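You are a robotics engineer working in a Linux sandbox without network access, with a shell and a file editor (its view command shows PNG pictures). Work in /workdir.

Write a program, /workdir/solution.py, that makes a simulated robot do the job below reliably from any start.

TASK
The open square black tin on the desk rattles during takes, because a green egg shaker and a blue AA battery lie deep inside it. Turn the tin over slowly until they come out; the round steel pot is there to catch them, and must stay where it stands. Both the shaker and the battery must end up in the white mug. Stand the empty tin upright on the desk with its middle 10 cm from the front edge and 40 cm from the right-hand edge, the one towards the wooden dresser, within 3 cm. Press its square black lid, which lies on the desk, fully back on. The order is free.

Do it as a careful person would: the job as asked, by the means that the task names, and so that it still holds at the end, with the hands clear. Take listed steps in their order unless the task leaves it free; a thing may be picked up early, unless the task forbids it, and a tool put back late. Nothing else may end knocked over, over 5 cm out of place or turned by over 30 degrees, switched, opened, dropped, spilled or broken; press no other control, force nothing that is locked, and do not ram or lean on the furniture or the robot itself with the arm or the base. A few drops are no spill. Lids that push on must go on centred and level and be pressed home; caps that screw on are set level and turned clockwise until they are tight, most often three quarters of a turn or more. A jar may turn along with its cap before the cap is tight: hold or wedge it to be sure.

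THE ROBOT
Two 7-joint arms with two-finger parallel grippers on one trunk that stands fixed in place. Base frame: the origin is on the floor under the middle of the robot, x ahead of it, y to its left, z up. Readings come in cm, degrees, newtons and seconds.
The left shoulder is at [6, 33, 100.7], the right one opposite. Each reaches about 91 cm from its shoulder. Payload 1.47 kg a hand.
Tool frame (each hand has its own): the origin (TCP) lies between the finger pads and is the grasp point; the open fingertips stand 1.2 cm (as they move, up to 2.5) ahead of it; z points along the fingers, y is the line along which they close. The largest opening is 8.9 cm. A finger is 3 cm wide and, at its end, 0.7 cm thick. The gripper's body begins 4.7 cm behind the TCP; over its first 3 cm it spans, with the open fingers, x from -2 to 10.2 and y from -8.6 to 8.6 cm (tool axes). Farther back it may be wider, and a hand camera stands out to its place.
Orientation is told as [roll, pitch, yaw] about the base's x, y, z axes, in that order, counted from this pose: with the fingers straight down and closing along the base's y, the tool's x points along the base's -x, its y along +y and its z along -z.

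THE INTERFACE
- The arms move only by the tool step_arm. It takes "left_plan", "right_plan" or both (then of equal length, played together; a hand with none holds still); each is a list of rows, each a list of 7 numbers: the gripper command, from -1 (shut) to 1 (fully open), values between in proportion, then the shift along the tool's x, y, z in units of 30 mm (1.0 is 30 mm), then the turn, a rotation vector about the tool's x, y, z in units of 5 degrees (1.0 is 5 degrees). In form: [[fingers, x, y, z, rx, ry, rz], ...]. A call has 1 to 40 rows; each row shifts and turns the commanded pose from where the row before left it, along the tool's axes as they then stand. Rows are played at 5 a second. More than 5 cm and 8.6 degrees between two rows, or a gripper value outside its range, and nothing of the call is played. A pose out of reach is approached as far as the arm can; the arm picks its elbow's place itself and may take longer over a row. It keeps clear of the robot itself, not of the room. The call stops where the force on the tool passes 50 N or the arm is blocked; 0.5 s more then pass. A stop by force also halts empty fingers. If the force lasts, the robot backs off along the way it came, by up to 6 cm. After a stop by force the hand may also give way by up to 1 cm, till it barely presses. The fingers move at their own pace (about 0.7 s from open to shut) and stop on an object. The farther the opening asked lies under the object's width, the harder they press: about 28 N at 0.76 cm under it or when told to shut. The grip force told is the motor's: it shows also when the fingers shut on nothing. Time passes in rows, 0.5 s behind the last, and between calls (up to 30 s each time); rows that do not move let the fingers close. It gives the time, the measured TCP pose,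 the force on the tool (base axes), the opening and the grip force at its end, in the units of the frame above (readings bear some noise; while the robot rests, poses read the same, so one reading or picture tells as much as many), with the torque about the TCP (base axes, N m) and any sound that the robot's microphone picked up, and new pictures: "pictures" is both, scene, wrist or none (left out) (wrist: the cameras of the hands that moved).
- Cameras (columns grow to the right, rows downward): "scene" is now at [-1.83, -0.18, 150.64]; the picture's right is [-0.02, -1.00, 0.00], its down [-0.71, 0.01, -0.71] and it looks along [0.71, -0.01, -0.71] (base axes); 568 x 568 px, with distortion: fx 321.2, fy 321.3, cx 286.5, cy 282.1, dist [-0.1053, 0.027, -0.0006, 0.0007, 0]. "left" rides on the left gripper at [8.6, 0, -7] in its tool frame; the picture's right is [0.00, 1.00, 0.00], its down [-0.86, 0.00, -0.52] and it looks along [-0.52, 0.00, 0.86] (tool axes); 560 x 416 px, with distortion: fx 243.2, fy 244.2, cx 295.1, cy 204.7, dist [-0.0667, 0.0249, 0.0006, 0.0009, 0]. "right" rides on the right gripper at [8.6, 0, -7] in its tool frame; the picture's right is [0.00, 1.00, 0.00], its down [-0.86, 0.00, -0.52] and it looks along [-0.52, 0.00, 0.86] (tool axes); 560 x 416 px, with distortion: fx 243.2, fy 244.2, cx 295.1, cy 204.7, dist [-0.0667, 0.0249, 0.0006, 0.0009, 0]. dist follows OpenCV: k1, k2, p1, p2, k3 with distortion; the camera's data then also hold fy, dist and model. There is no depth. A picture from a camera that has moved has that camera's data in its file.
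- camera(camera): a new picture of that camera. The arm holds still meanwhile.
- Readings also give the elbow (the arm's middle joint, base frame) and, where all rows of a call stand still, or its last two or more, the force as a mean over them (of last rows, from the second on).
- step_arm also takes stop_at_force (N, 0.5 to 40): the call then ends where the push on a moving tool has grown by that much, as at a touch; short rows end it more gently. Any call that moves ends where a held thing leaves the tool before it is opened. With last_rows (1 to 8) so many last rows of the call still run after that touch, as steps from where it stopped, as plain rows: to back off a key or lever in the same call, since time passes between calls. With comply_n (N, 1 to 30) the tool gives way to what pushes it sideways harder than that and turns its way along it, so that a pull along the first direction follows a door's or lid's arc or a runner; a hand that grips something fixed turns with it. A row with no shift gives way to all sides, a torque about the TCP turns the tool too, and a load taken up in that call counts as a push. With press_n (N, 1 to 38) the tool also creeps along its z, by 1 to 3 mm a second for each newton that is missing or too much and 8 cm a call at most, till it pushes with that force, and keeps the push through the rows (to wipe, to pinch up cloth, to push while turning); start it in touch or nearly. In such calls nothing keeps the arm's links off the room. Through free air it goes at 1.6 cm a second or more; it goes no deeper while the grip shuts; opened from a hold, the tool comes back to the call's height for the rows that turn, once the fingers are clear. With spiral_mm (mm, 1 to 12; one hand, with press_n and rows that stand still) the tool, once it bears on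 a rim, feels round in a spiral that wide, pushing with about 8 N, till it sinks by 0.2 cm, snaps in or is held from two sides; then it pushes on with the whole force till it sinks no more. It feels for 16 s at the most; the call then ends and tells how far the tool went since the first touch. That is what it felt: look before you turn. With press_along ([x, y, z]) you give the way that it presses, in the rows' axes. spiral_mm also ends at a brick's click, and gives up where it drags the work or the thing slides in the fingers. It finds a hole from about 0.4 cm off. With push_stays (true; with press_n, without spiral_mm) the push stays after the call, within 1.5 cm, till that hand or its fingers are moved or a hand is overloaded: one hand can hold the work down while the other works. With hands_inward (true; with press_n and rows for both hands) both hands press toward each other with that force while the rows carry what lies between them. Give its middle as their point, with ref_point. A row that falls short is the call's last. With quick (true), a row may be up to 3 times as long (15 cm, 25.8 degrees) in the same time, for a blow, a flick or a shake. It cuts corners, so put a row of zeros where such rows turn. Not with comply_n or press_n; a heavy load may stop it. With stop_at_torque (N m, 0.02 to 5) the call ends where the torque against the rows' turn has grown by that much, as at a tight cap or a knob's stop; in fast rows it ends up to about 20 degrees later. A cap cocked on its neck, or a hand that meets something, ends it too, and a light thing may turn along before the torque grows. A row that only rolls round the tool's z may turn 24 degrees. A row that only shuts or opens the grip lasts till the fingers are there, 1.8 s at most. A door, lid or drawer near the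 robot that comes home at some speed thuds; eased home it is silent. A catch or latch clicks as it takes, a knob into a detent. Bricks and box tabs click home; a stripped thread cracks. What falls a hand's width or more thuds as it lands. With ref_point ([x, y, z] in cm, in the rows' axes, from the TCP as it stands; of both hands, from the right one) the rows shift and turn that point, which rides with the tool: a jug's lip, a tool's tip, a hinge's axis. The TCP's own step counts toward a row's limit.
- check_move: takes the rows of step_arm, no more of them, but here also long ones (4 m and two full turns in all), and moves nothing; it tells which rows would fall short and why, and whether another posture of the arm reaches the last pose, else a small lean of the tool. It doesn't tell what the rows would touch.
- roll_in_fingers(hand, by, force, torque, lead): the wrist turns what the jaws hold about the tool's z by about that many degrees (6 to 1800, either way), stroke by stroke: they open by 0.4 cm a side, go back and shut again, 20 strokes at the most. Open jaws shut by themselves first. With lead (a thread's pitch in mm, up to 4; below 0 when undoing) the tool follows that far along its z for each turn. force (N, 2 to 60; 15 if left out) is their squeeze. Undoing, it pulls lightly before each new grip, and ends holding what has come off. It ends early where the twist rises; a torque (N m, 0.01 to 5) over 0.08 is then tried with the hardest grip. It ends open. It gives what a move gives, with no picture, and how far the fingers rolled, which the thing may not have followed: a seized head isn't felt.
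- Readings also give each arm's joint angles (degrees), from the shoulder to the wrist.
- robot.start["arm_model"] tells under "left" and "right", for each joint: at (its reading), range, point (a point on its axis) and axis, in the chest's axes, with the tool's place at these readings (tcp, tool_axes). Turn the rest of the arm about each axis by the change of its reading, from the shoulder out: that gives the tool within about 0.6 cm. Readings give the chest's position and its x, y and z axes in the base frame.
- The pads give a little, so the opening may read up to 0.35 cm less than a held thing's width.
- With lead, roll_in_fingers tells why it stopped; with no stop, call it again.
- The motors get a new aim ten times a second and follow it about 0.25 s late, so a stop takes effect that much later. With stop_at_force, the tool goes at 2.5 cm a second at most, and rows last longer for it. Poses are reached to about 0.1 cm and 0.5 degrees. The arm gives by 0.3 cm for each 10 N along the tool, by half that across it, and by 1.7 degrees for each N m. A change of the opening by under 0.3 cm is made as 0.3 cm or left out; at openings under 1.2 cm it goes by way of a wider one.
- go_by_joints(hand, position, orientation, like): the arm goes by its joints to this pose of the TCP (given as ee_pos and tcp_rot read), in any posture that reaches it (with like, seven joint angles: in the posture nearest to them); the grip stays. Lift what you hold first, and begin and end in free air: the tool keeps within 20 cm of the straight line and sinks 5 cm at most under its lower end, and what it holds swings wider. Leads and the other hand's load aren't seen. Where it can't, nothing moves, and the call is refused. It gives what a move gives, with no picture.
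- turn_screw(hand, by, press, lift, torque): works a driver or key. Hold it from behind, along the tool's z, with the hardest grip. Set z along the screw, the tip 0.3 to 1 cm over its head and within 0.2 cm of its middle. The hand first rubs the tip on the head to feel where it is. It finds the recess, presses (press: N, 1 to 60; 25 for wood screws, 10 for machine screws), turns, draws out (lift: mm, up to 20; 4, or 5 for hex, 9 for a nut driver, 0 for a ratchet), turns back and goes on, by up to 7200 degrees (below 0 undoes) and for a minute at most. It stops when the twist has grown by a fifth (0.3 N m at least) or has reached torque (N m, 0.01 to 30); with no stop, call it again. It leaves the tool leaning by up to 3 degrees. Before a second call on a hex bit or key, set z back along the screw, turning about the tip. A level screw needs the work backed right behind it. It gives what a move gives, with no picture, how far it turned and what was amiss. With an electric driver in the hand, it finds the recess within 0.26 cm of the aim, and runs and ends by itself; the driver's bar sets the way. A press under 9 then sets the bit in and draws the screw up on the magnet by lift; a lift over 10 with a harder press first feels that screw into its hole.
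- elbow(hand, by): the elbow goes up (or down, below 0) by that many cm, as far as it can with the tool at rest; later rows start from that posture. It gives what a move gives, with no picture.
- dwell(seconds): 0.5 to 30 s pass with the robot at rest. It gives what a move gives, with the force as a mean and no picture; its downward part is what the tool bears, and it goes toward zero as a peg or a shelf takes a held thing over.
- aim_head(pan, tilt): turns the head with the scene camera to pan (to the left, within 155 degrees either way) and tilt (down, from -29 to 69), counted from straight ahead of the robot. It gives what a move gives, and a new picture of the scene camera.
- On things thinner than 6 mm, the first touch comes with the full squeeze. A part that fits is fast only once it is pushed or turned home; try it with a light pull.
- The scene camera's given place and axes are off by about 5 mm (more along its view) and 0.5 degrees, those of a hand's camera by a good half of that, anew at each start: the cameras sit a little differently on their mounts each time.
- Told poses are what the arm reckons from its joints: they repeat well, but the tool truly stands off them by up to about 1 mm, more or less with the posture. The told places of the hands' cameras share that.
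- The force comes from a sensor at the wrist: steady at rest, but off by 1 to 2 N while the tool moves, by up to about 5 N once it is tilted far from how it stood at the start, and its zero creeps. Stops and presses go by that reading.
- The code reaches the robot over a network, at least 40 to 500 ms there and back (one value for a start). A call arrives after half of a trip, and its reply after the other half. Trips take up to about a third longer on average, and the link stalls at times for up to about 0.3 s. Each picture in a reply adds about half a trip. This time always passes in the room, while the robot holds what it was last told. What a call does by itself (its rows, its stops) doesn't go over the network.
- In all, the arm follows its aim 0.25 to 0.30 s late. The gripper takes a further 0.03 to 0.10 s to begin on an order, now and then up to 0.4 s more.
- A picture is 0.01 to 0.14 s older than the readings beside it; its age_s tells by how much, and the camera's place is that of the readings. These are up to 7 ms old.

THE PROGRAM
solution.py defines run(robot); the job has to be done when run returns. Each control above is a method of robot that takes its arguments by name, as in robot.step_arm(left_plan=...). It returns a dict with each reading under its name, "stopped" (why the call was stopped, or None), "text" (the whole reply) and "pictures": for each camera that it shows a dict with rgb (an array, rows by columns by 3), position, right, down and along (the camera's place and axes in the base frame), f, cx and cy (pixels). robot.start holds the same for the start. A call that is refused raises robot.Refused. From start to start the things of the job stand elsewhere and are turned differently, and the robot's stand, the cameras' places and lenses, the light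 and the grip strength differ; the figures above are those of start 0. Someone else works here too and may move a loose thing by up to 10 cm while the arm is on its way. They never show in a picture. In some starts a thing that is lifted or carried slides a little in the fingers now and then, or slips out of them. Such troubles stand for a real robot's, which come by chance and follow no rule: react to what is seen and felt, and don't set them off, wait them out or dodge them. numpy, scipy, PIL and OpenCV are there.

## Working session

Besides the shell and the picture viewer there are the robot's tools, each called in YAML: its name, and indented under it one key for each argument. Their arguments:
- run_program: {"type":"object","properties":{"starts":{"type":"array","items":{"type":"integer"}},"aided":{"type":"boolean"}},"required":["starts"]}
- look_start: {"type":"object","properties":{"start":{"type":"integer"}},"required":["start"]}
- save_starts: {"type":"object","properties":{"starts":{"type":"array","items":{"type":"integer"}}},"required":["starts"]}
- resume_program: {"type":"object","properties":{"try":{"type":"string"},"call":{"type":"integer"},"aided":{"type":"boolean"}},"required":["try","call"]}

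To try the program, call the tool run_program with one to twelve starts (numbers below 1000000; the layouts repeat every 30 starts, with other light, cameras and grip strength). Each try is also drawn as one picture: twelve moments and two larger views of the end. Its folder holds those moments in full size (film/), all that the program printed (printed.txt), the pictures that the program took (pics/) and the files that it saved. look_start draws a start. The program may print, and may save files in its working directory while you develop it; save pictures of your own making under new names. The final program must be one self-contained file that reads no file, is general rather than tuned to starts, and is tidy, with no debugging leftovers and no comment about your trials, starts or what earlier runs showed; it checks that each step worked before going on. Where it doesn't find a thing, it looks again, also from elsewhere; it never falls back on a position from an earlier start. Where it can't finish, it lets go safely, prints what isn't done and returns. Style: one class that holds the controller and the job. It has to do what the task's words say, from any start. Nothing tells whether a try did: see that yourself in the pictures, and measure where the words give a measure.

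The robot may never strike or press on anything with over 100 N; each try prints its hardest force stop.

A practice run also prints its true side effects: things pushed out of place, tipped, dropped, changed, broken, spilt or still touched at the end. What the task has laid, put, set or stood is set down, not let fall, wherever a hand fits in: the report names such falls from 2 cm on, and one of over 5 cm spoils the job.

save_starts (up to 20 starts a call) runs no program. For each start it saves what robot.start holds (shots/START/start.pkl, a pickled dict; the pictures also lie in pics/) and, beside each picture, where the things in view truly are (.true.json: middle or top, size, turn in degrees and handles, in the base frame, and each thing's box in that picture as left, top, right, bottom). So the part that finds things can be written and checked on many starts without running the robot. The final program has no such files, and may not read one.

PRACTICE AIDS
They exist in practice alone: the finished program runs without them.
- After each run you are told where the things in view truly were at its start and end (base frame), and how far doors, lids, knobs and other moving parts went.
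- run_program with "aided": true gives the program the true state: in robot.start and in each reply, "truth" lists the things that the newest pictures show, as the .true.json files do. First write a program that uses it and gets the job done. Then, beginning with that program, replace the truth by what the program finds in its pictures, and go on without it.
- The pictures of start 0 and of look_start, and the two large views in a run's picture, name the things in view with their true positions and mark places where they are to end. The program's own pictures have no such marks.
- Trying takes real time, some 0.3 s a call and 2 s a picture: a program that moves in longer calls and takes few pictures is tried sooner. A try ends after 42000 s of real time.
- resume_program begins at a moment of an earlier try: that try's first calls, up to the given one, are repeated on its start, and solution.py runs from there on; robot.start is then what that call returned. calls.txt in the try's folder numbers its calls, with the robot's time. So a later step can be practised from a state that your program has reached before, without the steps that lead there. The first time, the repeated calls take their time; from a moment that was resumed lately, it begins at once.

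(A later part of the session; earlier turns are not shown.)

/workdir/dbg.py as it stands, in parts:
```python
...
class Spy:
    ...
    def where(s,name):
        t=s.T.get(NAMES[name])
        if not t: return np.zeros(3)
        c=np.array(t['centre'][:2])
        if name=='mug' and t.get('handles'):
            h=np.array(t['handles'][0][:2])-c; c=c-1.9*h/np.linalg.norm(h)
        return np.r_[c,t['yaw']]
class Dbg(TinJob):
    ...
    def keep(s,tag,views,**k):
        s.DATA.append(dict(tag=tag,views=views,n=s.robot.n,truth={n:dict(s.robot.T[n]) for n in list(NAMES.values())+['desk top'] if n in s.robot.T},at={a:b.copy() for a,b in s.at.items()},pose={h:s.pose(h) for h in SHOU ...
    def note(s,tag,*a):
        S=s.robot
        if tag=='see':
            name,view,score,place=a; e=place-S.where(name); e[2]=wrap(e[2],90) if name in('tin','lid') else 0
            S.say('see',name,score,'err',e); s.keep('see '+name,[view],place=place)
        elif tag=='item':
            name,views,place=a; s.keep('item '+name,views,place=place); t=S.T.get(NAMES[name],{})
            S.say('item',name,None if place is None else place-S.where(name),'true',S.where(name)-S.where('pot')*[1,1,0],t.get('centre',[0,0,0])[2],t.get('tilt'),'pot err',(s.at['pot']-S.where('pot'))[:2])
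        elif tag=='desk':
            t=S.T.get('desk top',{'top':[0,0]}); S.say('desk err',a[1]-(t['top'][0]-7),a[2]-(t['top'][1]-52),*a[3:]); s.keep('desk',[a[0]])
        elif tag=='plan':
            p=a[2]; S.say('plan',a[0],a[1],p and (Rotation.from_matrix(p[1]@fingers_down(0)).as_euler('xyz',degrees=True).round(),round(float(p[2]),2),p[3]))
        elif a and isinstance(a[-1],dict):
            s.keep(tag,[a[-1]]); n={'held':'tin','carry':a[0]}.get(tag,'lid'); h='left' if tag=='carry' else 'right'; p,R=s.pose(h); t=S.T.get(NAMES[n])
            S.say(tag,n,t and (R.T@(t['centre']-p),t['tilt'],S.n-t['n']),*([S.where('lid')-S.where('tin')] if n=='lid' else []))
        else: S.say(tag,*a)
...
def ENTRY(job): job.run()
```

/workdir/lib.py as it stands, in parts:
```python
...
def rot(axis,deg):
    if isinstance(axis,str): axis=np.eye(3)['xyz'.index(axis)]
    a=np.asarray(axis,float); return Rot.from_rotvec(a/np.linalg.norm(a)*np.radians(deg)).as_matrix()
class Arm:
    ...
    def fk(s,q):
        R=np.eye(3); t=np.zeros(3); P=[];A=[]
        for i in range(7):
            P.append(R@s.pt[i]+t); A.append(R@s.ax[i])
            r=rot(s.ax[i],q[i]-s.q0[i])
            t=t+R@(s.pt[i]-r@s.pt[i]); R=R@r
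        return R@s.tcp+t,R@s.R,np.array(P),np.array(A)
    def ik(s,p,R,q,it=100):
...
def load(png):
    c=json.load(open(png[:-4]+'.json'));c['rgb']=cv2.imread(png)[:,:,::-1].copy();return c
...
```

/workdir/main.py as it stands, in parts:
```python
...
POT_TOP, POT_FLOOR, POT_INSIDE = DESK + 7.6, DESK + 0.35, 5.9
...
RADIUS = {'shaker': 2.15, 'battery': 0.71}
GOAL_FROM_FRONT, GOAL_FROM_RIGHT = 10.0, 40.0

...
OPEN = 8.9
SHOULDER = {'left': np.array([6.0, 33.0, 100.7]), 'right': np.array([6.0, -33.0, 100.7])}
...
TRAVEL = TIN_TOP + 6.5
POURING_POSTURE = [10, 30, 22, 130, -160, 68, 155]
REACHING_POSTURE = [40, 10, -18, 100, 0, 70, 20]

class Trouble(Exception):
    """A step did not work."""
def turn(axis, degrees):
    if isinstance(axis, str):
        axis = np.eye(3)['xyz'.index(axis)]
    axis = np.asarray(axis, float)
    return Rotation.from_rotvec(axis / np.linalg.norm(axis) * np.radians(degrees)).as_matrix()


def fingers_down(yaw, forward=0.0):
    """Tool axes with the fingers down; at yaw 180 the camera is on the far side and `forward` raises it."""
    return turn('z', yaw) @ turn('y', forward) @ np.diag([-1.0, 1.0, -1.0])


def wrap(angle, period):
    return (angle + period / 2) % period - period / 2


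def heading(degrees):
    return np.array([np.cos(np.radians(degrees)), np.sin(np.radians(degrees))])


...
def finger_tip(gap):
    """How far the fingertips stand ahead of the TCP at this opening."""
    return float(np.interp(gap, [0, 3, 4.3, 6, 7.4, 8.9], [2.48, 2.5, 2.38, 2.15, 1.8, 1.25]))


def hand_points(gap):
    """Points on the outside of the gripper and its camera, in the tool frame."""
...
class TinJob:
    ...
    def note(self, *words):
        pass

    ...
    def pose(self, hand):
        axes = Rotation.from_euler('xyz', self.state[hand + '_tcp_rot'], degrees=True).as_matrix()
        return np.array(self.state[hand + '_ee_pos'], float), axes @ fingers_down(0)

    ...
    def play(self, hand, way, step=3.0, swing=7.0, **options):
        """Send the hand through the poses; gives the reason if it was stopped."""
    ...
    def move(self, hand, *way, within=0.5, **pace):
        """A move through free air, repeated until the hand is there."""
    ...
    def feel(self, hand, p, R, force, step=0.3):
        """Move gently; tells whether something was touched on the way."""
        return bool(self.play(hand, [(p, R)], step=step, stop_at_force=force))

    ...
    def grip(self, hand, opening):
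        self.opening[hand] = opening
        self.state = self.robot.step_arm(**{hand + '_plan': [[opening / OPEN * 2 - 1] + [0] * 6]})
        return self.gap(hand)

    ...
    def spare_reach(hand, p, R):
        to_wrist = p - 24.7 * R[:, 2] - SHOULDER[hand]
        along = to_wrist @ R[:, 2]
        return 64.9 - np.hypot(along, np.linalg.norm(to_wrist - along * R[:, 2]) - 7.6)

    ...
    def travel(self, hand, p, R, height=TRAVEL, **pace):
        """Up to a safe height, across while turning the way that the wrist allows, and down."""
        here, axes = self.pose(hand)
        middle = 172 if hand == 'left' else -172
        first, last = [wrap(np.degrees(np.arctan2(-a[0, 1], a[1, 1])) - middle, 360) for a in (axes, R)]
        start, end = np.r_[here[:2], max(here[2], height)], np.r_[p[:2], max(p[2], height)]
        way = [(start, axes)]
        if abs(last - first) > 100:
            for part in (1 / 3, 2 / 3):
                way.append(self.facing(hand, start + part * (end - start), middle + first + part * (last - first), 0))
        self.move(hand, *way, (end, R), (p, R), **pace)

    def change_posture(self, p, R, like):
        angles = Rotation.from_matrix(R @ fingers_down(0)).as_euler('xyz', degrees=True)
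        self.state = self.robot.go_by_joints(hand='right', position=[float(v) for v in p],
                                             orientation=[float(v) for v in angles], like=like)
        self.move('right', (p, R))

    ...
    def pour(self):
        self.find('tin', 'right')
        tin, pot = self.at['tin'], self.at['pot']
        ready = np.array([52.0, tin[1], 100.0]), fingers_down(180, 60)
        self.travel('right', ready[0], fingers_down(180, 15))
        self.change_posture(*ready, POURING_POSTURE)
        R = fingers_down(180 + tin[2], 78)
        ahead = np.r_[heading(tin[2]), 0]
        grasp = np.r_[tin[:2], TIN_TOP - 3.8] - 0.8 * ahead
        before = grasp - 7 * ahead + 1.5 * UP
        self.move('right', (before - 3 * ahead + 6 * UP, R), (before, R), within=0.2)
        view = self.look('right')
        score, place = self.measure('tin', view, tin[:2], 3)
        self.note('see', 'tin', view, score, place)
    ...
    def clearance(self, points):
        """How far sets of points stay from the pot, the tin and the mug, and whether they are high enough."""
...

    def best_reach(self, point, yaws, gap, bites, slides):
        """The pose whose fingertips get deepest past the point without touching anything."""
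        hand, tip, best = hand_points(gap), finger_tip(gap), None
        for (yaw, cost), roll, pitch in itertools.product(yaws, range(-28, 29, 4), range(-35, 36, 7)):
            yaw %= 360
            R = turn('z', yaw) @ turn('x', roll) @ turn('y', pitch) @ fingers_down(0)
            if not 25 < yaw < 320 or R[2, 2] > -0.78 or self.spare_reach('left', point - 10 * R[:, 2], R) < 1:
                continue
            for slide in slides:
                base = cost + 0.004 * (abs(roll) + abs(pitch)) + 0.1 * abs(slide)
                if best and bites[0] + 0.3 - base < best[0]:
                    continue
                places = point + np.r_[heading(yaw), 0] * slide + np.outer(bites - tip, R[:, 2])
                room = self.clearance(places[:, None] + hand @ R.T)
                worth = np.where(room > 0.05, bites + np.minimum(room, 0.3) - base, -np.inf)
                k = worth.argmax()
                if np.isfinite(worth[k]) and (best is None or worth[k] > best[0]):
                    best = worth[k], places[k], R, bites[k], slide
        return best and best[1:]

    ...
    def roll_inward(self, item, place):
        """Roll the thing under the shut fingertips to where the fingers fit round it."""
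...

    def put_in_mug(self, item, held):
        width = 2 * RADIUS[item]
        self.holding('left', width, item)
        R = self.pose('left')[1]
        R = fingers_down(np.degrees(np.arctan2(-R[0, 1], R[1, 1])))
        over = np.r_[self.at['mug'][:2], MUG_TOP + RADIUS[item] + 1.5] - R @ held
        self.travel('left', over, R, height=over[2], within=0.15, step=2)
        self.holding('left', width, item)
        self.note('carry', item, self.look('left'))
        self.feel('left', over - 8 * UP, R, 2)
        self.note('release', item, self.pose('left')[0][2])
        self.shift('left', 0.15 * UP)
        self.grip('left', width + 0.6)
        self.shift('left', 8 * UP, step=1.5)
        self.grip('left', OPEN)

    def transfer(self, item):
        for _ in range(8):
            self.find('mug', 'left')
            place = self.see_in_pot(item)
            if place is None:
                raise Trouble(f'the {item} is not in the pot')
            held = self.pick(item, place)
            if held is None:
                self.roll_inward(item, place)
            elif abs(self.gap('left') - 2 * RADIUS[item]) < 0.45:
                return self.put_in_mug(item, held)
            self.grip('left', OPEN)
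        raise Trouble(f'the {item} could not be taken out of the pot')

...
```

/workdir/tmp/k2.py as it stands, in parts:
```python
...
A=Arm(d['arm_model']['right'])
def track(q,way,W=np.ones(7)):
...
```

```bash
cd /workdir && cut -c1-190 runs/011_start1/log.txt; python -c "
from lib import *
"
```

```text
[1]    step l [ 50.09  24.07 108.01] [0. 0. 0.] g 8.88 F [-0.2  0.2  0. ] q [  35   -6  -22  105   -2   81 -167] el [  9  34 130] 
[3]    step r [ 49.97 -13.93 107.97] [-0. -0.  0.] g 8.88 F [-0.2  0.3  0.2] q [  93    0  -70   98    0   82 -157] el [ 11 -31 130] 
[5]    step l [71.07 11.12 94.8 ] [-4. -5. 20.] g 8.88 F [0.  0.1 0.4] q [  30   43  -20   62   15   71 -148] el [ 27  23 119] 
[6] see pot 0.81 err [-0.36  0.06  0.  ]
[7]    step l [70.64 11.11 94.72] [ -5.   3. 100.] g 8.88 F [ 0.3 -0.1  0. ] q [ 38  44 -33  63  24  72 -72] el [ 27  21 119] 
[8] see pot 0.83 err [-0.23 -0.34  0.  ]
[9]    step l [70.77 10.76 94.71] [   2.    6. -180.] g 8.88 F [0.4 0.1 0. ] q [ 43  48 -44  62  33  75   5] el [ 26  19 117] 
[10] see pot 0.8 err [ 0.09 -0.38  0.  ]
[11]    step l [71.04 10.66 94.78] [   6.   -1. -100.] g 8.88 F [0.2 0.1 0.1] q [ 47  54 -56  59  45  80  81] el [ 27  18 116] 
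[12] see pot 0.85 err [0.21 0.05 0.  ]
[12] calibrated left [-0.35 -0.23  0.44  0.06 -0.02  0.02 72.07 10.63] 0.52
[13]    step l [67.65 26.42 94.79] [  0.   0. 180.] g 8.88 F [0.1 0.  0.4] q [ 38  39 -48  77  29  76 -10] el [ 25  23 121] 
[14] see mug 0.84 err [-0.18  0.05  0.  ]
[15]    step l [ 46.    40.09 104.02] [  0.  -0. 180.] g 8.88 F [ 0.2 -0.1 -0.1] q [ 54 -26 -53 119 -21  79   8] el [  4  44 128] 
[16]    step r [ 71.36 -12.56  95.21] [  4.  -5. -20.] g 8.88 F [-0.2  0.6  0. ] q [  44   51  -51   60   39   78 -159] el [ 27 -19 117] 
[17] see tin 0.79 err [0.16 0.09 0.14]
[18]    step r [ 71.4  -12.2   95.28] [   6.    3. -100.] g 8.88 F [-0.2  0.3  0.2] q [ 48  55 -61  60  49  81 -82] el [ 27 -17 115] 
[19] see tin 0.81 err [ 0.05 -0.14 -0.66]
[20]    step r [ 71.24 -12.31  95.25] [ -2.   5. 180.] g 8.88 F [0.1 0.7 0.1] q [ 49  59 -70  58  56  85  -4] el [ 27 -16 114] 
[21] see tin 0.8 err [-0.21 -0.03  0.  ]
[22]    step r [ 71.04 -12.42  95.19] [ -6.   0. 110.] g 8.88 F [-0.1  0.2  0.1] q [ 52  63 -77  60  63  88  64] el [ 27 -15 113] 
[23] see tin 0.81 err [-0.13  0.22 -0.  ]
[23] calibrated right [  0.18  -0.07  -0.     0.01   0.05   0.01  71.98 -11.92] 0.36
[24]    step r [ 67.04 -21.89 100.05] [  -0.   -0. -180.] g 8.88 F [-0.1  0.4 -0.1] q [ 49  52 -75  67  50  94 -13] el [ 25 -18 118] 
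[25] desk err -1.25 -4.75 0.22 0.23
[26]    step r [ 71.14 -12.2   95.22] [ -2.   6. 180.] g 8.88 F [-0.2  0.1  0.2] q [ 50  59 -70  60  56  85  -4] el [ 26 -16 114] 
[27] see tin 0.8 err [-0.03  0.05 -0.  ]
[28]    step r [ 52.03 -11.96 100.01] [  -0.   15. -180.] g 8.88 F [-0.2  0.9  0. ] q [ 111   49 -104  117   50   68   -9] el [  3 -11 121] 
[29]    go_b r [ 51.99 -11.98  99.99] [   0.   60. -180.] g 8.88 F [0.1 0.7 0.1] q [  64  -16  -32  142 -103   34  114] el [  7 -38 130] 
[30]    step r [ 52.   -11.89  99.99] [ -0.  60. 180.] g 8.88 F [0.  0.8 0.3] q [  64  -16  -32  142 -102   33  114] el [  7 -38 130] 
[31]    step r [ 64.2  -11.98  85.06] [ -1.  78. 179.] g 8.88 F [0.5 1.2 0.5] q [  55   31  -27  125 -144   48  176] el [ 19 -19 124] 
[32] see tin 0.77 err [ 0.26 -0.   -0.  ]
[33]    step r [ 71.21 -11.99  83.37] [ -0.  78. 180.] g 8.88 F [-0.4  0.7  0. ] q [  38   39  -15  110 -147   45  171] el [ 24 -20 120] 
[34]    step r [ 71.21 -12.01  83.4 ] [ -0.  78. 180.] g 7.36 F [-0.6  0.7  0.1] q [  38   39  -15  110 -147   45  171] el [ 24 -20 120] 
[35]    step r [ 71.17 -11.97  85.46] [   0.   78. -180.] g 7.36 F [ 0.   0.6 -2.8] q [  38   36  -15  110 -146   44  169] el [ 24 -21 121] 
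[36] held tin (array([-1.55,  0.03,  1.18]), 0, 0)
[37]    step r [71.29  2.54 90.28] [  83.   30. -104.] g 7.36 F [ 0.   0.4 -2.5] q [  55   47  -20   90 -107   50   84] el [ 22 -14 117] 
[38] held tin (array([-1.65,  0.06,  1.18]), 60, 0)
[39]    step r [71.23  5.46 89.75] [  94.  -16. -102.] g 7.36 F [ 0.2  0.4 -2.8] q [  60   56  -23   82 -106   59   41] el [ 21 -11 113] 
[40]    step r [71.21  6.67 89.69] [  97.  -30. -104.] g 7.36 F [ 0.4  0.4 -2.4] q [  61   59  -24   80 -106   60   29] el [ 21 -10 112] 
[41]    step r [71.29  9.42 89.72] [ 110.  -58. -113.] g 7.36 F [-0.1  1.  -2. ] q [  63   63  -27   76 -109   60    3] el [ 21  -9 110] 
[42] held tin (array([-1.59, -0.15,  1.16]), 150, 0)
[43]    step r [ 71.1  -11.98  89.01] [   2.   78. -178.] g 7.36 F [ 0.   0.5 -2.1] q [  38   31  -16  111 -145   40  166] el [ 22 -22 123] 
[44]    step r [ 71.12 -11.98  86.52] [   2.   78. -178.] g 7.36 F [-0.1  0.7 -1.9] q [  38   34  -15  111 -146   43  168] el [ 23 -21 122] 
[45] held tin (array([-1.52,  0.11,  1.12]), 1, 0)
[46]    step r [ 71.23 -11.96  83.41] [ -0.  78. 180.] g 7.36 F [ 0.5  0.7 -0.8] q [  37   39  -14  110 -147   46  170] el [ 25 -21 120] stopped in row 14 (right hand): the force on the tool
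[47]    step r [ 71.14 -11.98  83.43] [ -0.  78. 180.] g 8.88 F [0.1 1.  0.3] q [  37   38  -14  110 -147   46  170] el [ 25 -21 120] 
[48]    step r [ 52.12 -11.95 100.07] [  -0.   60. -180.] g 8.88 F [0.1 0.6 0.2] q [  40  -14  -11  142 -102   27  116] el [  5 -35 130] 
[49]    go_b r [ 51.98 -11.93  99.98] [   0.   15. -180.] g 8.88 F [0.2 0.1 0.3] q [ 37  -4 -10 120 -10  51  33] el [  9 -32 130] 
[50]    step r [ 51.98 -11.95 100.01] [   0.   15. -180.] g 8.88 F [0.1 0.  0.3] q [ 37  -4 -10 120 -10  51  33] el [  9 -32 130] 
[51]    step r [ 46.04 -19.33 104.05] [ -0.  -0. 180.] g 8.88 F [0.4 0.1 0.2] q [ 29 -11  -9 116  -1  74  20] el [  6 -34 130] 
[52]    step l [66.88 26.   94.73] [  0.  -0. 180.] g 8.88 F [-0.5  0.4  0.1] q [ 41  39 -51  79  30  76 -11] el [ 24  22 121] 
[53] see mug 0.84 err [-0.18  0.06  0.  ]
[54]    step l [66.48  8.61 91.28] [  -0.   20. -180.] g 8.88 F [0.  0.2 0. ] q [ 67  38 -53  97  31  42   5] el [ 18  16 122] 
[56]    step l [66.42 12.62 91.34] [  -0.   20. -180.] g 8.88 F [0.2 0.  0.3] q [ 66  35 -55 101  32  41   1] el [ 18  17 123] 
[57] item shaker [ -0.04  -0.32 -86.14] true [  2.2  -2.5 -93. ] 78.3 114 pot err [-0.02 -0.06]
[57] plan shaker [   2.18   -2.76 -179.14] None
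[57] FAILED Trouble('the shaker cannot be reached in the pot')
[57] Traceback (most recent call last):
  File "solution.py", line 791, in run
    try: ENTRY(job)
         ~~~~~^^^^^
  File "solution.py", line 795, in ENTRY
    def ENTRY(job): job.run()
                    ~~~~~~~^^
  File "solution.py", line 716, in run
    self.transfer(item)
    ~~~~~~~~~~~~~^^^^^^
  File "solution.py", line 641, in transfer
    self.roll_inward(item, place)
    ~~~~~~~~~~~~~~~~^^^^^^^^^^^^^
  File "solution.py", line 604, in roll_inward
    raise Trouble(f'the {item} cannot be reached in the pot')
<run_path>.Trouble: the shaker cannot be reached in the pot
```

```bash
cd /workdir && cat > tmp/k4.py <<'E'
import sys; sys.path.insert(0,'/workdir'); sys.path.insert(0,'/workdir/tmp')
from lib import *
from k2 import A,track
from main import fingers_down as FD
up=np.array([0,0,1.])
lay=[((72,-12),(72.1,10.7)),((62,-12),(55.9,2.7)),((67,-17),(63.9,1.2)),((72,-7),(69.1,13)),((67,-7),(63.6,14.7)),((62,-12),(57.6,10.2)),((67,-12),(63,13.3))]
def seg(p,a,b):
    t=np.clip((p-a)@(b-a)/((b-a)@(b-a)),0,1); return np.linalg.norm(p-a-t*(b-a))
for ready in ((np.array([52,-12,100.]),FD(180,60)),(np.array([54,-12,100.]),FD(180,78))):
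 for like in ([40,-10,-10,140,-110,30,120],[20,-10,10,140,-120,35,125],[0,-10,25,140,-130,40,125],[-20,10,45,140,-150,45,130],[20,25,15,130,-155,65,160],[0,35,30,130,-165,70,150]):
  q,e=A.ik(*ready,like); P=A.fk(q)[2]; res=[]
  for tin,pot in lay:
    R=FD(180,78); g=np.r_[tin[0]-.8,tin[1],83.5]; b=g+[-7,0,1.5]
    def tp(a,y,z):
        Q=rot('x',-a); return np.array([pot[0],pot[1]+y,83.6+z])+Q@[-.8,-3.7,-3.8],Q@R
    Q=np.array(track(q,[(b+[-3,0,6],R),(b,R),(g,R),(g+8*up,R),tp(15,-8,11.4),tp(35,-5.5,9.4),tp(60,-3,5.4),tp(90,-2.5,2.4),tp(120,-2.5,1),tp(150,-2.5,1)]))
    Ps=[A.fk(x)[2] for x in Q]; pegs=[np.array([tin[0]-26+k,tin[1]-27.4-k/2,104.5+4*k]) for k in range(4)]
    res.append([Q[:,6].max(),Q[:,4].min(),Q[:,3].max(),min(p[3][2] for p in Ps),max(p[3][1] for p in Ps),min(seg(pg,p[3],p[4]) for p in Ps+[P] for pg in pegs)])
  res=np.array(res); print(q.round(),round(e,2),P[3],'j7max,j5min,j4max,elz,ely,guitar',res[:,0].max().round(),res[:,1].min().round(),res[:,2].max().round(),res[:,3].min().round(),res[:,4].max().round(),res[:,5].min().round())
print(A.ik(np.array([52,-12,100.]),FD(180,15),[37,-4,-10,120,-10,51,33]))
E
python tmp/k4.py
```

```text
[  40.  -14.  -10.  142. -101.   27.  116.] 0.0 [  5.1 -35.  130.4] j7max,j5min,j4max,elz,ely,guitar 175.0 -153.0 150.0 110.0 -9.0 20.0
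[  19.  -14.    8.  142. -100.   23.  118.] 0.0 [  4.  -32.9 130.4] j7max,j5min,j4max,elz,ely,guitar 168.0 -155.0 150.0 111.0 -11.0 19.0
[   2.  -15.   24.  141. -100.   19.  119.] 0.01 [  3.1 -31.  130.3] j7max,j5min,j4max,elz,ely,guitar 164.0 -156.0 150.0 111.0 -12.0 17.0
[-25. -21.  48. 140. -98.  10. 122.] 0.01 [  1.3 -26.5 129.4] j7max,j5min,j4max,elz,ely,guitar 160.0 -160.0 151.0 111.0 -14.0 12.0
[  12.  -14.   16.  141. -100.   21.  118.] 0.0 [  3.6 -32.1 130.4] j7max,j5min,j4max,elz,ely,guitar 166.0 -155.0 150.0 111.0 -11.0 18.0
[-14. -18.  39. 141. -99.  14. 121.] 0.0 [  2.1 -28.6 129.9] j7max,j5min,j4max,elz,ely,guitar 161.0 -158.0 151.0 111.0 -13.0 14.0
[  42.   -9.   -8.  145. -129.   45.  145.] 0.0 [  7.  -33.1 130.4] j7max,j5min,j4max,elz,ely,guitar 175.0 -153.0 150.0 110.0 -9.0 22.0
[  22.   -9.   11.  144. -129.   43.  147.] 0.0 [  6.2 -31.8 130.4] j7max,j5min,j4max,elz,ely,guitar 168.0 -155.0 150.0 111.0 -11.0 19.0
[   5.  -10.   27.  144. -129.   41.  149.] 0.01 [  5.5 -30.6 130.4] j7max,j5min,j4max,elz,ely,guitar 164.0 -156.0 150.0 111.0 -12.0 17.0
[ -19.  -13.   51.  143. -129.   37.  154.] 0.0 [  4. -28. 130.] j7max,j5min,j4max,elz,ely,guitar 160.0 -160.0 151.0 111.0 -14.0 13.0
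[  17.   -9.   17.  144. -129.   42.  148.] 0.01 [  6.  -31.4 130.4] j7max,j5min,j4max,elz,ely,guitar 167.0 -155.0 150.0 111.0 -11.0 18.0
[  -8.  -11.   41.  143. -129.   39.  151.] 0.0 [  4.8 -29.4 130.2] j7max,j5min,j4max,elz,ely,guitar 161.0 -158.0 150.0 111.0 -13.0 14.0
(array([ 37.2,  -3.9,  -9.9, 119.9,  -9.6,  50.9,  32.4]), np.float64(0.005323142302813167))
```

```bash
cd /workdir && python - <<'E'
import re
s=open('main.py').read()
a=s.index("    def best_reach("); b=s.index("    def put_in_mug(")
new='''    def leanings(self, point, yaws, roll_limit, pitch_limit):
        """Tool axes for the left hand at a point: (yaw, roll, pitch, axes) within its wrist's range and its reach."""
        for yaw, roll, pitch in itertools.product(yaws, range(-roll_limit, roll_limit + 1, 4),
                                                  range(-pitch_limit, pitch_limit + 1, 6)):
            R = turn('z', yaw) @ turn('x', roll) @ turn('y', pitch) @ fingers_down(0)
            if 30 < yaw % 360 < 315 and R[2, 2] < -0.8 and self.spare_reach('left', point - 11 * R[:, 2], R) > 1:
                yield yaw, roll, pitch, R

    def plan_grasp(self, item, place):
        """The pose whose fingertips get deepest past the thing's middle without touching anything, or None."""
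        gap, deepest, least, skew = GRASPS[item]
        point = np.r_[place[:2], POT_FLOOR + RADIUS[item]]
        hand, bites = hand_points(gap), np.arange(deepest, least - 0.01, -0.1)
        best_worth, best = -np.inf, None
        yaws = [place[2] + side + by for by in {0, -skew, skew} for side in (0, 180)]
        for yaw, roll, pitch, R in self.leanings(point, yaws, 28, 36):
            for slide in (0, -0.6, 0.6):
                cost = 0.004 * (abs(roll) + abs(pitch) + abs(wrap(yaw - place[2], 180))) + 0.1 * abs(slide)
                if deepest + 0.3 - cost < best_worth:
                    continue
                places = point + np.r_[heading(yaw), 0] * slide + np.outer(bites - finger_tip(gap), R[:, 2])
                room = self.clearance(places[:, None] + hand @ R.T)
                worth = np.where(room > 0.05, bites + np.minimum(room, 0.3) - cost, -np.inf)
                if worth.max() > best_worth:
                    best_worth, best = worth.max(), (places[worth.argmax()], R, bites[worth.argmax()], slide)
        self.note('plan', item, place - self.at['pot'], best)
        return best and best[:2]

    def pick(self, item, place, p, R):
        """Take the thing and lift it out; gives its place in the tool frame."""
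        self.grip('left', GRASPS[item][0])
        self.travel('left', p - 9 * R[:, 2], R, height=POT_TOP + 7.5)
        self.move('left', (p - 3.5 * R[:, 2], R), step=1, within=0.1, stop_at_force=6)
        self.feel('left', p, R, 3)
        self.note('short', item, (p - self.pose('left')[0]) @ R)
        self.grip('left', 0)
        here, axes = self.pose('left')
        self.move('left', (here - 2 * R[:, 2], R), step=0.7)
        self.note('lifted', item)
        self.move('left', (here - 9 * R[:, 2], R), step=1.5)
        return axes.T @ (np.r_[place[:2], POT_FLOOR + RADIUS[item]] - here) * [1, 0, 1]

    def roll_aside(self, item, place):
        """Roll the thing under the shut fingertips to where the fingers fit round it."""
        offset = place[:2] - self.at['pot'][:2]
        across = heading(place[2] + 90)
        across *= 1 if across @ offset > 0 else -1
        by = (0.5 if item == 'shaker' else 2.4) - across @ offset
        way = np.r_[across * np.sign(by), 0]
        middle = np.r_[place[:2], POT_FLOOR + RADIUS[item]]
        hand, options = hand_points(0), []
        yaw = np.degrees(np.arctan2(way[1], way[0]))
        for _, roll, pitch, R in self.leanings(middle, (yaw, yaw + 180), 12, 18):
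            along = R[:, 0] * np.sign(R[:, 0] @ way)
            for ahead in np.arange(1.0, -0.7, -0.2):
                # the touch starts this far ahead of the fingertips' middle, and wanders back as the thing rolls
                p = middle - (RADIUS[item] + finger_tip(0)) * R[:, 2] - ahead * along
                rolled = min(max(abs(by), 1), 1.25 + ahead)
                stroke = rolled * (way + along)
                if self.clearance(np.array([p, p + stroke])[:, None] + hand @ R.T).min() > 0.1:
                    options.append((rolled - 0.03 * abs(roll) - 0.01 * abs(pitch) - 0.1 * abs(ahead), p, R, stroke))
        if not options:
            raise Trouble(f'the {item} cannot be reached in the pot')
        _, p, R, stroke = max(options, key=lambda option: option[0])
        self.note('roll', item, offset, by, stroke)
        self.grip('left', 0)
        self.travel('left', p - 8 * R[:, 2], R, height=POT_TOP + 7.5)
        self.move('left', (p - 1.2 * R[:, 2], R), step=1, within=0.1, stop_at_force=6)
        if self.feel('left', p + 0.7 * R[:, 2], R, 1.5, step=0.1):
            self.play('left', [(self.pose('left')[0] + stroke, R)], step=0.12, press_n=3)
        here = self.pose('left')[0]
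        self.move('left', (here - 2 * R[:, 2], R), step=0.4)
        self.move('left', (here - 9 * R[:, 2], R))

'''
s=s[:a]+new+s[b:]
s=s.replace('''            held = self.pick(item, place)
            if held is None:
                self.roll_inward(item, place)
            elif abs(self.gap('left') - 2 * RADIUS[item]) < 0.45:
                return self.put_in_mug(item, held)
''','''            grasp = self.plan_grasp(item, place)
            if grasp is None:
                self.roll_aside(item, place)
            else:
                held = self.pick(item, place, *grasp)
                if abs(self.gap('left') - 2 * RADIUS[item]) < 0.45:
                    return self.put_in_mug(item, held)
''')
s=s.replace("GOAL_FROM_FRONT, GOAL","""# Opening, most and least depth of the fingertips past the middle, and how askew the fingers may close.
GRASPS = {'shaker': (5.0, 0.8, 0.3, 18), 'battery': (2.1, 0.5, 0.1, 0)}
GOAL_FROM_FRONT, GOAL""",1)
s=s.replace("POURING_POSTURE = [10, 30, 22, 130, -160, 68, 155]","POURING_POSTURE = [10, -10, 22, 144, -129, 42, 148]").replace("REACHING_POSTURE = [40, 10, -18, 100, 0, 70, 20]","REACHING_POSTURE = [70, 0, -42, 117, 0, 52, 28]")
s=s.replace('''        ready = np.array([52.0, tin[1], 100.0]), fingers_down(180, 60)
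        self.travel('right', ready[0], fingers_down(180, 15))
''','''        ready = np.array([54.0, -12.0, 100.0]), fingers_down(180, 78)
        self.travel('right', ready[0], fingers_down(180, 15))
        self.change_posture(ready[0], fingers_down(180, 15), REACHING_POSTURE)
''')
s=s.replace('''        self.move(hand, *way, (end, R), (p, R), **pace)
''','''        self.move(hand, *way, (end, R), (p, R), **pace)
        if hand == 'left' and abs(self.state['left_joint angles'][2]) > 45:
            self.state = self.robot.elbow(hand=hand, by=10)
            self.move(hand, (p, R), **pace)
''')
open('main.py','w').write(s)
d=open('dbg.py').read()
d=d.replace("t['top'][0]-7","t['top'][0]-8.8").replace("t['top'][1]-52","t['top'][1]-57")
open('dbg.py','w').write(d)
E
cat > mk.py <<'E'
"""mk.py [run_dir call 'code']: build solution.py with the debugging layer; optionally resume with the job's state at that call"""
import sys,pickle,numpy as np
s=open('main.py').read()+open('dbg.py').read()
if len(sys.argv)>1:
    D=[d for d in pickle.load(open(f'runs/{sys.argv[1]}/data.pkl','rb')) if d['n']<=int(sys.argv[2])]; d=D[-1]
    st=d.get('state',{})
    s+=f"\ndef ENTRY(job):\n    job.robot.n={sys.argv[2]}\n    job.at={{k:np.array(v) for k,v in { {k:v.tolist() for k,v in d['at'].items()} }.items()}}\n    job.robot.T.update({ {k:v for k,v in d['truth'].items()} })\n"
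    s+="    job.opening={h:OPEN if job.gap(h)>8.7 else 0 for h in SHOULDER}\n"
    for k,v in st.items(): s+=f"    job.{k}={v}\n"
    s+='\n'.join('    '+l for l in sys.argv[3].split('\n'))+'\n'
open('solution.py','w').write(s); compile(s,'s','exec')
E
sed -i "s/pose={h:s.pose(h) for h in SHOULDER},/pose={h:s.pose(h) for h in SHOULDER},state=dict(camera_error='{'+','.join(f'{h!r}:np.array({e.tolist()})' for h,e in s.camera_error.items())+'}',front=repr(s.front and float(s.front)),goal='None' if s.goal is None else f'np.array({s.goal.tolist()})'),/" dbg.py
python mk.py 011_start1 51 "job.camera_error={'left':np.array([-0.35,-0.23,0.44,0.06,-0.02,0.02]),'right':np.array([0.18,-0.07,0,0.01,0.05,0.01])}; job.goal=np.array([70.7,-8.5])
for i in RADIUS: job.transfer(i)
job.park('left'); job.place_tin(); job.close_tin(); job.park('right')"
```

```text
(no output)
```

resume_program:
  try: "011_start1"
  call: 51
  aided: true

```text
start 1: the program ran to its end; ended at 217 s after 58 calls; force stops 0; side effects: none; picture: runs/012_start1/film.png
truly, at the start (base frame, cm): tea tin middle [72.0, -12.0, 81.6], turned -90.0 degrees; cleaning tank middle [72.1, 10.7, 79.8], turned 95.0 degrees; desk top top [69.5, 8.5, 76.0], turned -90.0 degrees; mug middle [67.3, 27.8, 80.7], turned 85.0 degrees; acoustic guitar a string tuning peg middle [46.9, -39.9, 108.4], turned to 0.0 degrees (shut -720.0, open 720.0); acoustic guitar low e tuning peg middle [46.0, -39.4, 104.5], turned to 0.0 degrees (shut -720.0, open 720.0); acoustic guitar d string tuning peg middle [47.9, -40.3, 112.4], turned to 0.0 degrees (shut -720.0, open 720.0); acoustic guitar b string tuning peg middle [42.5, -50.4, 108.4], turned to -0.0 degrees (shut -720.0, open 720.0); acoustic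 guitar high e tuning peg middle [41.6, -49.9, 104.4], turned to -0.0 degrees (shut -720.0, open 720.0); acoustic guitar g string tuning peg middle [43.5, -50.8, 112.3], turned to -0.0 degrees (shut -720.0, open 720.0)
truly, at the end (base frame, cm): tea tin middle [72.0, -12.0, 81.6], turned -90.0 degrees; cleaning tank middle [72.3, 10.7, 79.8], turned 95.0 degrees; desk top top [69.5, 8.5, 76.0], turned -90.0 degrees; egg shaker middle [66.6, 26.0, 78.6], turned 150.0 degrees; mug middle [67.3, 27.8, 80.7], turned 86.0 degrees; aa cell middle [70.6, 12.0, 77.1], turned 43.0 degrees; acoustic guitar low e tuning peg middle [46.0, -39.4, 104.5], turned to 0.0 degrees (shut -720.0, open 720.0); acoustic guitar a string tuning peg middle [46.9, -39.9, 108.4], turned to 0.0 degrees (shut -720.0, open 720.0); acoustic guitar d string tuning peg middle [47.9, -40.3, 112.4], turned to 0.0 degrees (shut -720.0, open 720.0); click fader middle [85.5, 0.9, 80.2], slid to -0.0 (shut 0.0, open 10.0); desk pull-out board middle [84.0, 10.0, 71.7], slid to 0.0 (shut 0.0, open 26.0); acoustic guitar high e tuning peg middle [41.6, -49.9, 104.4], turned to -0.0 degrees (shut -720.0, open 720.0); acoustic guitar b string tuning peg middle [42.5, -50.4, 108.4], turned to -0.0 degrees (shut -720.0, open 720.0); acoustic guitar g string tuning peg middle [43.5, -50.8, 112.3], turned to -0.0 degrees (shut -720.0, open 720.0); fader controller middle [95.5, 3.2, 79.0], turned -88.0 degrees; lid middle [73.0, -24.0, 76.9], turned -90.0 degrees
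truly, parts that move: acoustic guitar a string tuning peg turns from -720 (shut) to 720 (open) degrees: 0 at the start, 0 to 0 on the way, 0 at the end; acoustic guitar low e tuning peg turns from -720 (shut) to 720 (open) degrees: 0 at the start, 0 to 0 on the way, 0 at the end; acoustic guitar d string tuning peg turns from -720 (shut) to 720 (open) degrees: 0 at the start, 0 to 0 on the way, 0 at the end; acoustic guitar b string tuning peg turns from -720 (shut) to 720 (open) degrees: -0 at the start, -0 to -0 on the way, -0 at the end; acoustic guitar high e tuning peg turns from -720 (shut) to 720 (open) degrees: -0 at the start, -0 to -0 on the way, -0 at the end; acoustic guitar g string tuning peg turns from -720 (shut) to 720 (open) degrees: -0 at the start, -0 to -0 on the way, -0 at the end; click fader slides from 0 (shut) to 100 (open) mm: -0 at the start, -0 to -0 on the way, -0 at the end; bass fader slides from 0 (shut) to 100 (open) mm: 45 at the start, 45 to 45 on the way, 45 at the end
[109] FAILED Trouble('the battery cannot be reached in the pot')
```

```bash
cd /workdir && grep -v '^ ' runs/012_start1/log.txt | cut -c1-170
```

```text
[52]    step l [66.91 25.97 94.79] [  0.  -0. 180.] g 8.88 F [-0.2  0.3  0.1] q [ 42  39 -51  79  31  76 -11] el [ 25  22 121] 
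[53]    elbo l [66.9  25.98 94.81] [  0.  -0. 180.] g 8.88 F [-0.2  0.5 -0.2] q [ 32  34 -36  80  20  73  -5] el [ 24  25 123] 
[54]    step l [66.92 25.99 94.82] [  0.  -0. 180.] g 8.88 F [0.2 0.3 0.1] q [ 32  34 -36  80  20  73  -5] el [ 24  25 123] 
[55] see mug 0.82 err [-0.19  0.04  0.  ]
[56]    step l [66.5   8.63 91.25] [  -0.   20. -180.] g 8.88 F [ 0.  -0.1  0.3] q [ 54  30 -36  98  13  38  16] el [ 19  20 124] 
[58]    step l [66.4  12.66 91.21] [  0.  20. 180.] g 8.88 F [-0.1 -0.1  0.3] q [ 51  27 -35 102  14  37  12] el [ 19  22 125] 
[59] item shaker [ -0.    -0.31 271.89] true [  2.2  -2.5 -93. ] 78.3 114 pot err [-0.   -0.06]
[59] plan shaker [  2.2   -2.75 178.89] None
[59] roll shaker [ 2.2  -2.75] -2.21 [ 0.1   4.4  -0.23]
[60]    step l [66.41 12.63 91.2 ] [  0.  20. 180.] g 0.0 F [-0.6 -0.1  0.1] q [ 51  27 -35 102  14  37  12] el [ 19  22 125] 
[61]    step l [73.64  8.25 91.17] [-4.  6. 88.] g 0.0 F [ 0.3  0.2 -0.2] q [ 22  55  -7  45  11  75 -76] el [ 31  24 113] 
[62]    step l [74.04  7.5  84.36] [-4.  6. 89.] g 0.0 F [0.3 0.  0.2] q [ 22  59  -6  49  11  67 -76] el [ 32  23 111] 
[63]    step l [74.14  7.4  83.24] [-4.  6. 89.] g 0.0 F [0.1 0.6 0.6] q [ 22  60  -6  50  10  66 -76] el [ 32  23 111] stopped in row 14 (left hand): the force on the to
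[64]    step l [74.38 11.8  82.98] [-4.  6. 89.] g 0.0 F [0.3 0.7 2.9] q [ 19  55  -6  58  11  62 -80] el [ 32  25 113] 
[65]    step l [74.16 12.02 84.73] [-4.  6. 88.] g 0.0 F [0.5 0.4 0.6] q [ 19  54  -6  58  10  64 -80] el [ 32  25 114] 
[66]    step l [73.78 12.76 92.02] [-4.  6. 89.] g 0.0 F [0.4 0.1 0.2] q [ 18  50  -6  52   9  73 -79] el [ 31  26 116] 
[67]    step l [73.78 12.78 91.98] [-4.  6. 89.] g 8.88 F [ 0.5  0.5 -0.1] q [ 18  50  -6  52   9  73 -79] el [ 31  26 116] 
[68]    step l [67.   25.95 94.79] [  0.  -0. 180.] g 8.88 F [ 0.1 -0.1  0. ] q [ 25  32 -26  80  14  72  -2] el [ 25  27 123] 
[69] see mug 0.83 err [-0.18  0.07  0.  ]
[70]    step l [66.62  8.66 91.26] [   0.   20. -180.] g 8.88 F [-0.1  0.4  0.2] q [ 46  28 -25  98   6  38  21] el [ 20  22 124] 
[72]    step l [66.59 12.66 91.26] [ -0.  20. 180.] g 8.88 F [0.2 0.1 0.1] q [ 42  25 -25 102   6  37  16] el [ 20  23 125] 
[73] item shaker [  -0.14   -0.2  -132.66] true [  2.9  -0.9 -25. ] 78.5 83 pot err [-0.   -0.07]
[73] plan shaker [   2.76   -1.03 -157.66] None
[73] roll shaker [ 2.76 -1.03] -1.5 [-1.13  2.75 -0.31]
[74]    step l [66.59 12.66 91.25] [ -0.  20. 180.] g 0.0 F [-0.1  0.1  0.4] q [ 42  25 -25 102   6  37  16] el [ 20  23 125] 
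[75]    step l [74.26 11.66 91.  ] [ -0.  12. 112.] g 0.0 F [0.2 0.1 0.2] q [ 16  49  -4  56  13  68 -58] el [ 31  26 116] 
[76]    step l [74.63 10.34 84.28] [  0.  12. 112.] g 0.0 F [0.2 0.2 0. ] q [ 17  55  -3  57  14  61 -58] el [ 32  25 113] 
[77]    step l [74.78 10.38 84.32] [  0.  12. 112.] g 0.0 F [ 0.1  0.1 -0.4] q [ 17  55  -3  57  14  62 -58] el [ 32  25 113] 
[78]    step l [74.89 10.21 83.1 ] [  0.  12. 112.] g 0.0 F [ 0.3  0.3 -0.1] q [ 17  56  -3  57  14  60 -58] el [ 32  25 113] stopped in row 14 (left hand): the force on 
[79]    step l [73.79 12.88 82.76] [ -0.  12. 113.] g 0.0 F [-0.7 -0.2  2.9] q [ 16  51  -3  66  14  56 -60] el [ 31  26 115] 
[80]    step l [73.58 13.27 84.49] [ -0.  12. 112.] g 0.0 F [0.  0.4 0.1] q [ 15  49  -3  66  14  58 -61] el [ 31  27 116] 
[81]    step l [73.09 14.66 91.54] [  0.  12. 112.] g 0.0 F [0.4 0.3 0.3] q [ 14  44  -2  65  13  65 -60] el [ 29  28 118] 
[82]    step l [73.08 14.66 91.54] [  0.  12. 112.] g 8.88 F [0.2 0.3 0.2] q [ 14  44  -2  65  13  65 -60] el [ 29  28 118] 
[83]    step l [66.94 26.06 94.78] [ -0.   0. 180.] g 8.88 F [ 0.   0.3 -0.3] q [ 20  30 -18  80  10  71   1] el [ 24  28 123] 
[84] see mug 0.83 err [-0.2   0.05  0.  ]
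[85]    step l [66.71  8.53 91.39] [   0.   20. -180.] g 8.88 F [-0.5  0.1  0. ] q [ 41  28 -20  97   2  38  23] el [ 21  23 124] 
[87]    step l [66.6  12.66 91.3 ] [   0.   20. -180.] g 8.88 F [-0.1  0.4  0.7] q [ 38  24 -20 102   3  36  19] el [ 20  24 125] 
[88] item shaker [  -0.18   -0.2  -241.46] true [ 2.7 -0.3 88. ] 78.5 83 pot err [ 0.   -0.05]
[88] plan shaker [   2.51   -0.45 -153.46] (array([   4.,   12., -171.]), 0.4, 0.6)
[89]    step l [66.6  12.64 91.3 ] [   0.   20. -180.] g 4.99 F [-0.1  0.5  0.4] q [ 38  24 -20 102   3  36  19] el [ 20  24 125] 
[90]    step l [71.93 10.51 89.19] [   4.   12. -171.] g 4.99 F [0.2 0.3 0.3] q [ 31  41 -17  76  11  52  22] el [ 26  22 120] 
[91]    step l [73.   10.34 83.61] [   4.   12. -171.] g 4.99 F [-0.2  0.6  0.2] q [ 30  47 -15  75  12  47  22] el [ 28  22 117] 
[92]    step l [73.09 10.29 83.79] [   4.   12. -170.] g 4.99 F [-0.1  0.3 -0.1] q [ 30  47 -16  75  12  47  22] el [ 28  22 117] 
[93]    step l [73.82 10.2  80.39] [   4.   12. -171.] g 4.99 F [ 0.1  0.1 -0.1] q [ 29  52 -14  73  13  45  22] el [ 30  22 115] 
[93] short shaker [-0.02  0.01  0.05]
[94]    step l [73.82 10.19 80.41] [   4.   12. -171.] g 4.32 F [-0.3  0.3 -0.1] q [ 29  52 -15  73  13  45  22] el [ 30  22 115] 
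[95]    step l [73.32 10.25 82.3 ] [   4.   12. -171.] g 4.32 F [-0.4  0.9 -0.2] q [ 29  49 -15  74  12  46  22] el [ 29  22 116] 
[95] lifted shaker
[96]    step l [71.86 10.51 89.25] [   4.   12. -170.] g 4.32 F [ 0.   0.2 -0.5] q [ 31  41 -16  76  10  52  23] el [ 27  22 120] 
[97]    step l [66.34 25.92 91.13] [   0.   -0. -171.] g 4.32 F [-0.2  0.5 -0.3] q [ 22  31 -20  86  11  65   9] el [ 24  28 123] 
[98] carry shaker (array([0.75, 0.12, 2.13]), 73, 0)
[99]    step l [66.41 25.87 87.88] [   0.    0. -171.] g 4.32 F [ 1.1  0.4 -0.1] q [ 22  32 -19  89  12  60   9] el [ 25  27 123] stopped in row 13 (left hand): the force
[99] release shaker 87.88
[100]    step l [66.4  25.86 88.07] [   0.    0. -171.] g 4.32 F [-0.3  0.3 -0.5] q [ 22  32 -19  89  12  60   9] el [ 25  27 123] 
[101]    step l [66.4  25.86 88.07] [   0.    0. -171.] g 4.88 F [ 0.   0.4 -0.3] q [ 22  32 -19  89  12  60   9] el [ 25  27 123] 
[102]    step l [66.41 25.94 96.04] [   0.    0. -171.] g 4.88 F [ 0.3  0.2 -0.1] q [ 21  29 -20  81  10  72  10] el [ 24  28 124] 
[103]    step l [66.42 25.93 96.06] [   0.    0. -171.] g 8.88 F [-0.2 -0.1 -0.3] q [ 21  29 -20  81  10  72  10] el [ 24  28 124] 
[104]    step l [66.97 25.9  94.79] [   0.    0. -180.] g 8.88 F [ 0.   0.3 -0.1] q [ 20  30 -18  80   9  71   1] el [ 25  28 124] 
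[105] see mug 0.83 err [-0.24  0.09  0.  ]
[106]    step l [66.55  8.64 91.26] [  -0.   20. -180.] g 8.88 F [ 0.2  0.4 -0.2] q [ 39  27 -17  98  -1  38  25] el [ 21  23 125] 
[108]    step l [66.6  12.63 91.32] [   0.   20. -180.] g 8.88 F [ 0.3 -0.1  0.4] q [ 35  24 -17 102   0  36  20] el [ 20  25 125] 
[109] battery score 0.67
[109] item battery [-0.06 -0.12 -0.54] true [-1.7  1.3 43. ] 77.1 165 pot err [ 0.02 -0.06]
[109] plan battery [-1.78  1.23 42.46] None
[109] FAILED Trouble('the battery cannot be reached in the pot')
[109] Traceback (most recent call last):
<run_path>.Trouble: the battery cannot be reached in the pot
```

```bash
cd /workdir && cat > tmp/m1.py <<'E'
import sys,time; sys.path.insert(0,'/workdir')
import numpy as np, main as M
class J(M.TinJob):
    def __init__(s): s.at={'pot':np.array([60.,12,0]),'tin':np.array([67.,-12,0]),'mug':np.array([60.,40,0])}
    def note(s,t,*a): s.last=a[-1]
j=J(); M.GRASPS['shaker']=(5.0,0.9,-0.6,18); M.GRASPS['battery']=(2.1,0.5,-0.3,0)
for item,al,ac in (('shaker',np.arange(0,3.8,.75),np.arange(0,3.8,.5)),('battery',[0,1,2,3],np.arange(0,4.7,.35))):
    print(item,'across',np.round(ac,1)); t=time.time()
    for a in al:
        row=[]
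        for c in ac:
            if (np.hypot(a,c)>3.8 if item=='shaker' else np.hypot(a+2.5,c+.7)>5.95): continue
            j.plan_grasp(item,np.array([60+a,12+c,0.])); b=j.last
            row.append('   --    ' if b is None else '%4.1f/%3d,%3d'%(b[2],*M.Rotation.from_matrix(b[1]@M.fingers_down(0)).as_euler('xyz',degrees=True)[:2].round()))
        print('%.1f'%a,*row)
    print(time.time()-t)
E
python tmp/m1.py
```

```text
shaker across [0.  0.5 1.  1.5 2.  2.5 3.  3.5]
0.0  0.8/  0,  0  0.5/ -4,  0  0.5/ -4,  0  0.3/ -8,  0 -0.1/ -8,  0    --        --        --    
0.8  0.8/  0,  0  0.6/  0,  0  0.5/ -4,  0  0.3/ -8,  0  0.3/ -8,  0 -0.5/-12, 12    --        --    
1.5  0.7/  0,  6  0.6/  0,  6  0.4/ -4,  6  0.4/ -4,  6  0.2/ -8,  6 -0.6/-12, 12    --    
2.2  0.6/  0,  6  0.4/ -4,  6  0.4/  0,  6  0.4/ -4, 12 -0.1/ -8,  6    --        --    
3.0  0.5/  0, 12  0.2/ -4, 12  0.4/  0, 12  0.2/ -4, 12 -0.2/ -4, 24
3.8  0.3/  0, 18 -0.1/ -4, 18
33.68452167510986
battery across [0.  0.4 0.7 1.  1.4 1.8 2.1 2.4 2.8 3.2 3.5 3.8 4.2 4.6]
0.0 -0.3/  0,  0    --        --     -0.2/ -4,  0  0.1/ -8,  0  0.3/-12,  0  0.2/-16,  0  0.2/-16,  0  0.1/-20,  0  0.1/-20,  0  0.1/-20,  0 -0.2/-28,  0    --        --    
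1.0 -0.3/  0,  0    --        --     -0.2/ -4,  0  0.1/ -8,  0  0.3/-12,  0  0.2/-12,  0  0.2/-16,  0  0.1/-20,  0  0.1/-20,  0  0.1/-20,  0 -0.2/-28,  0
2.0    --        --        --     -0.3/ -4,  6  0.0/ -8,  6  0.0/-12, 12  0.1/-12,  6  0.2/-16,  0  0.1/-20,  0  0.1/-20,  0
3.0    --        --        --        --        --    
6.686351537704468
```

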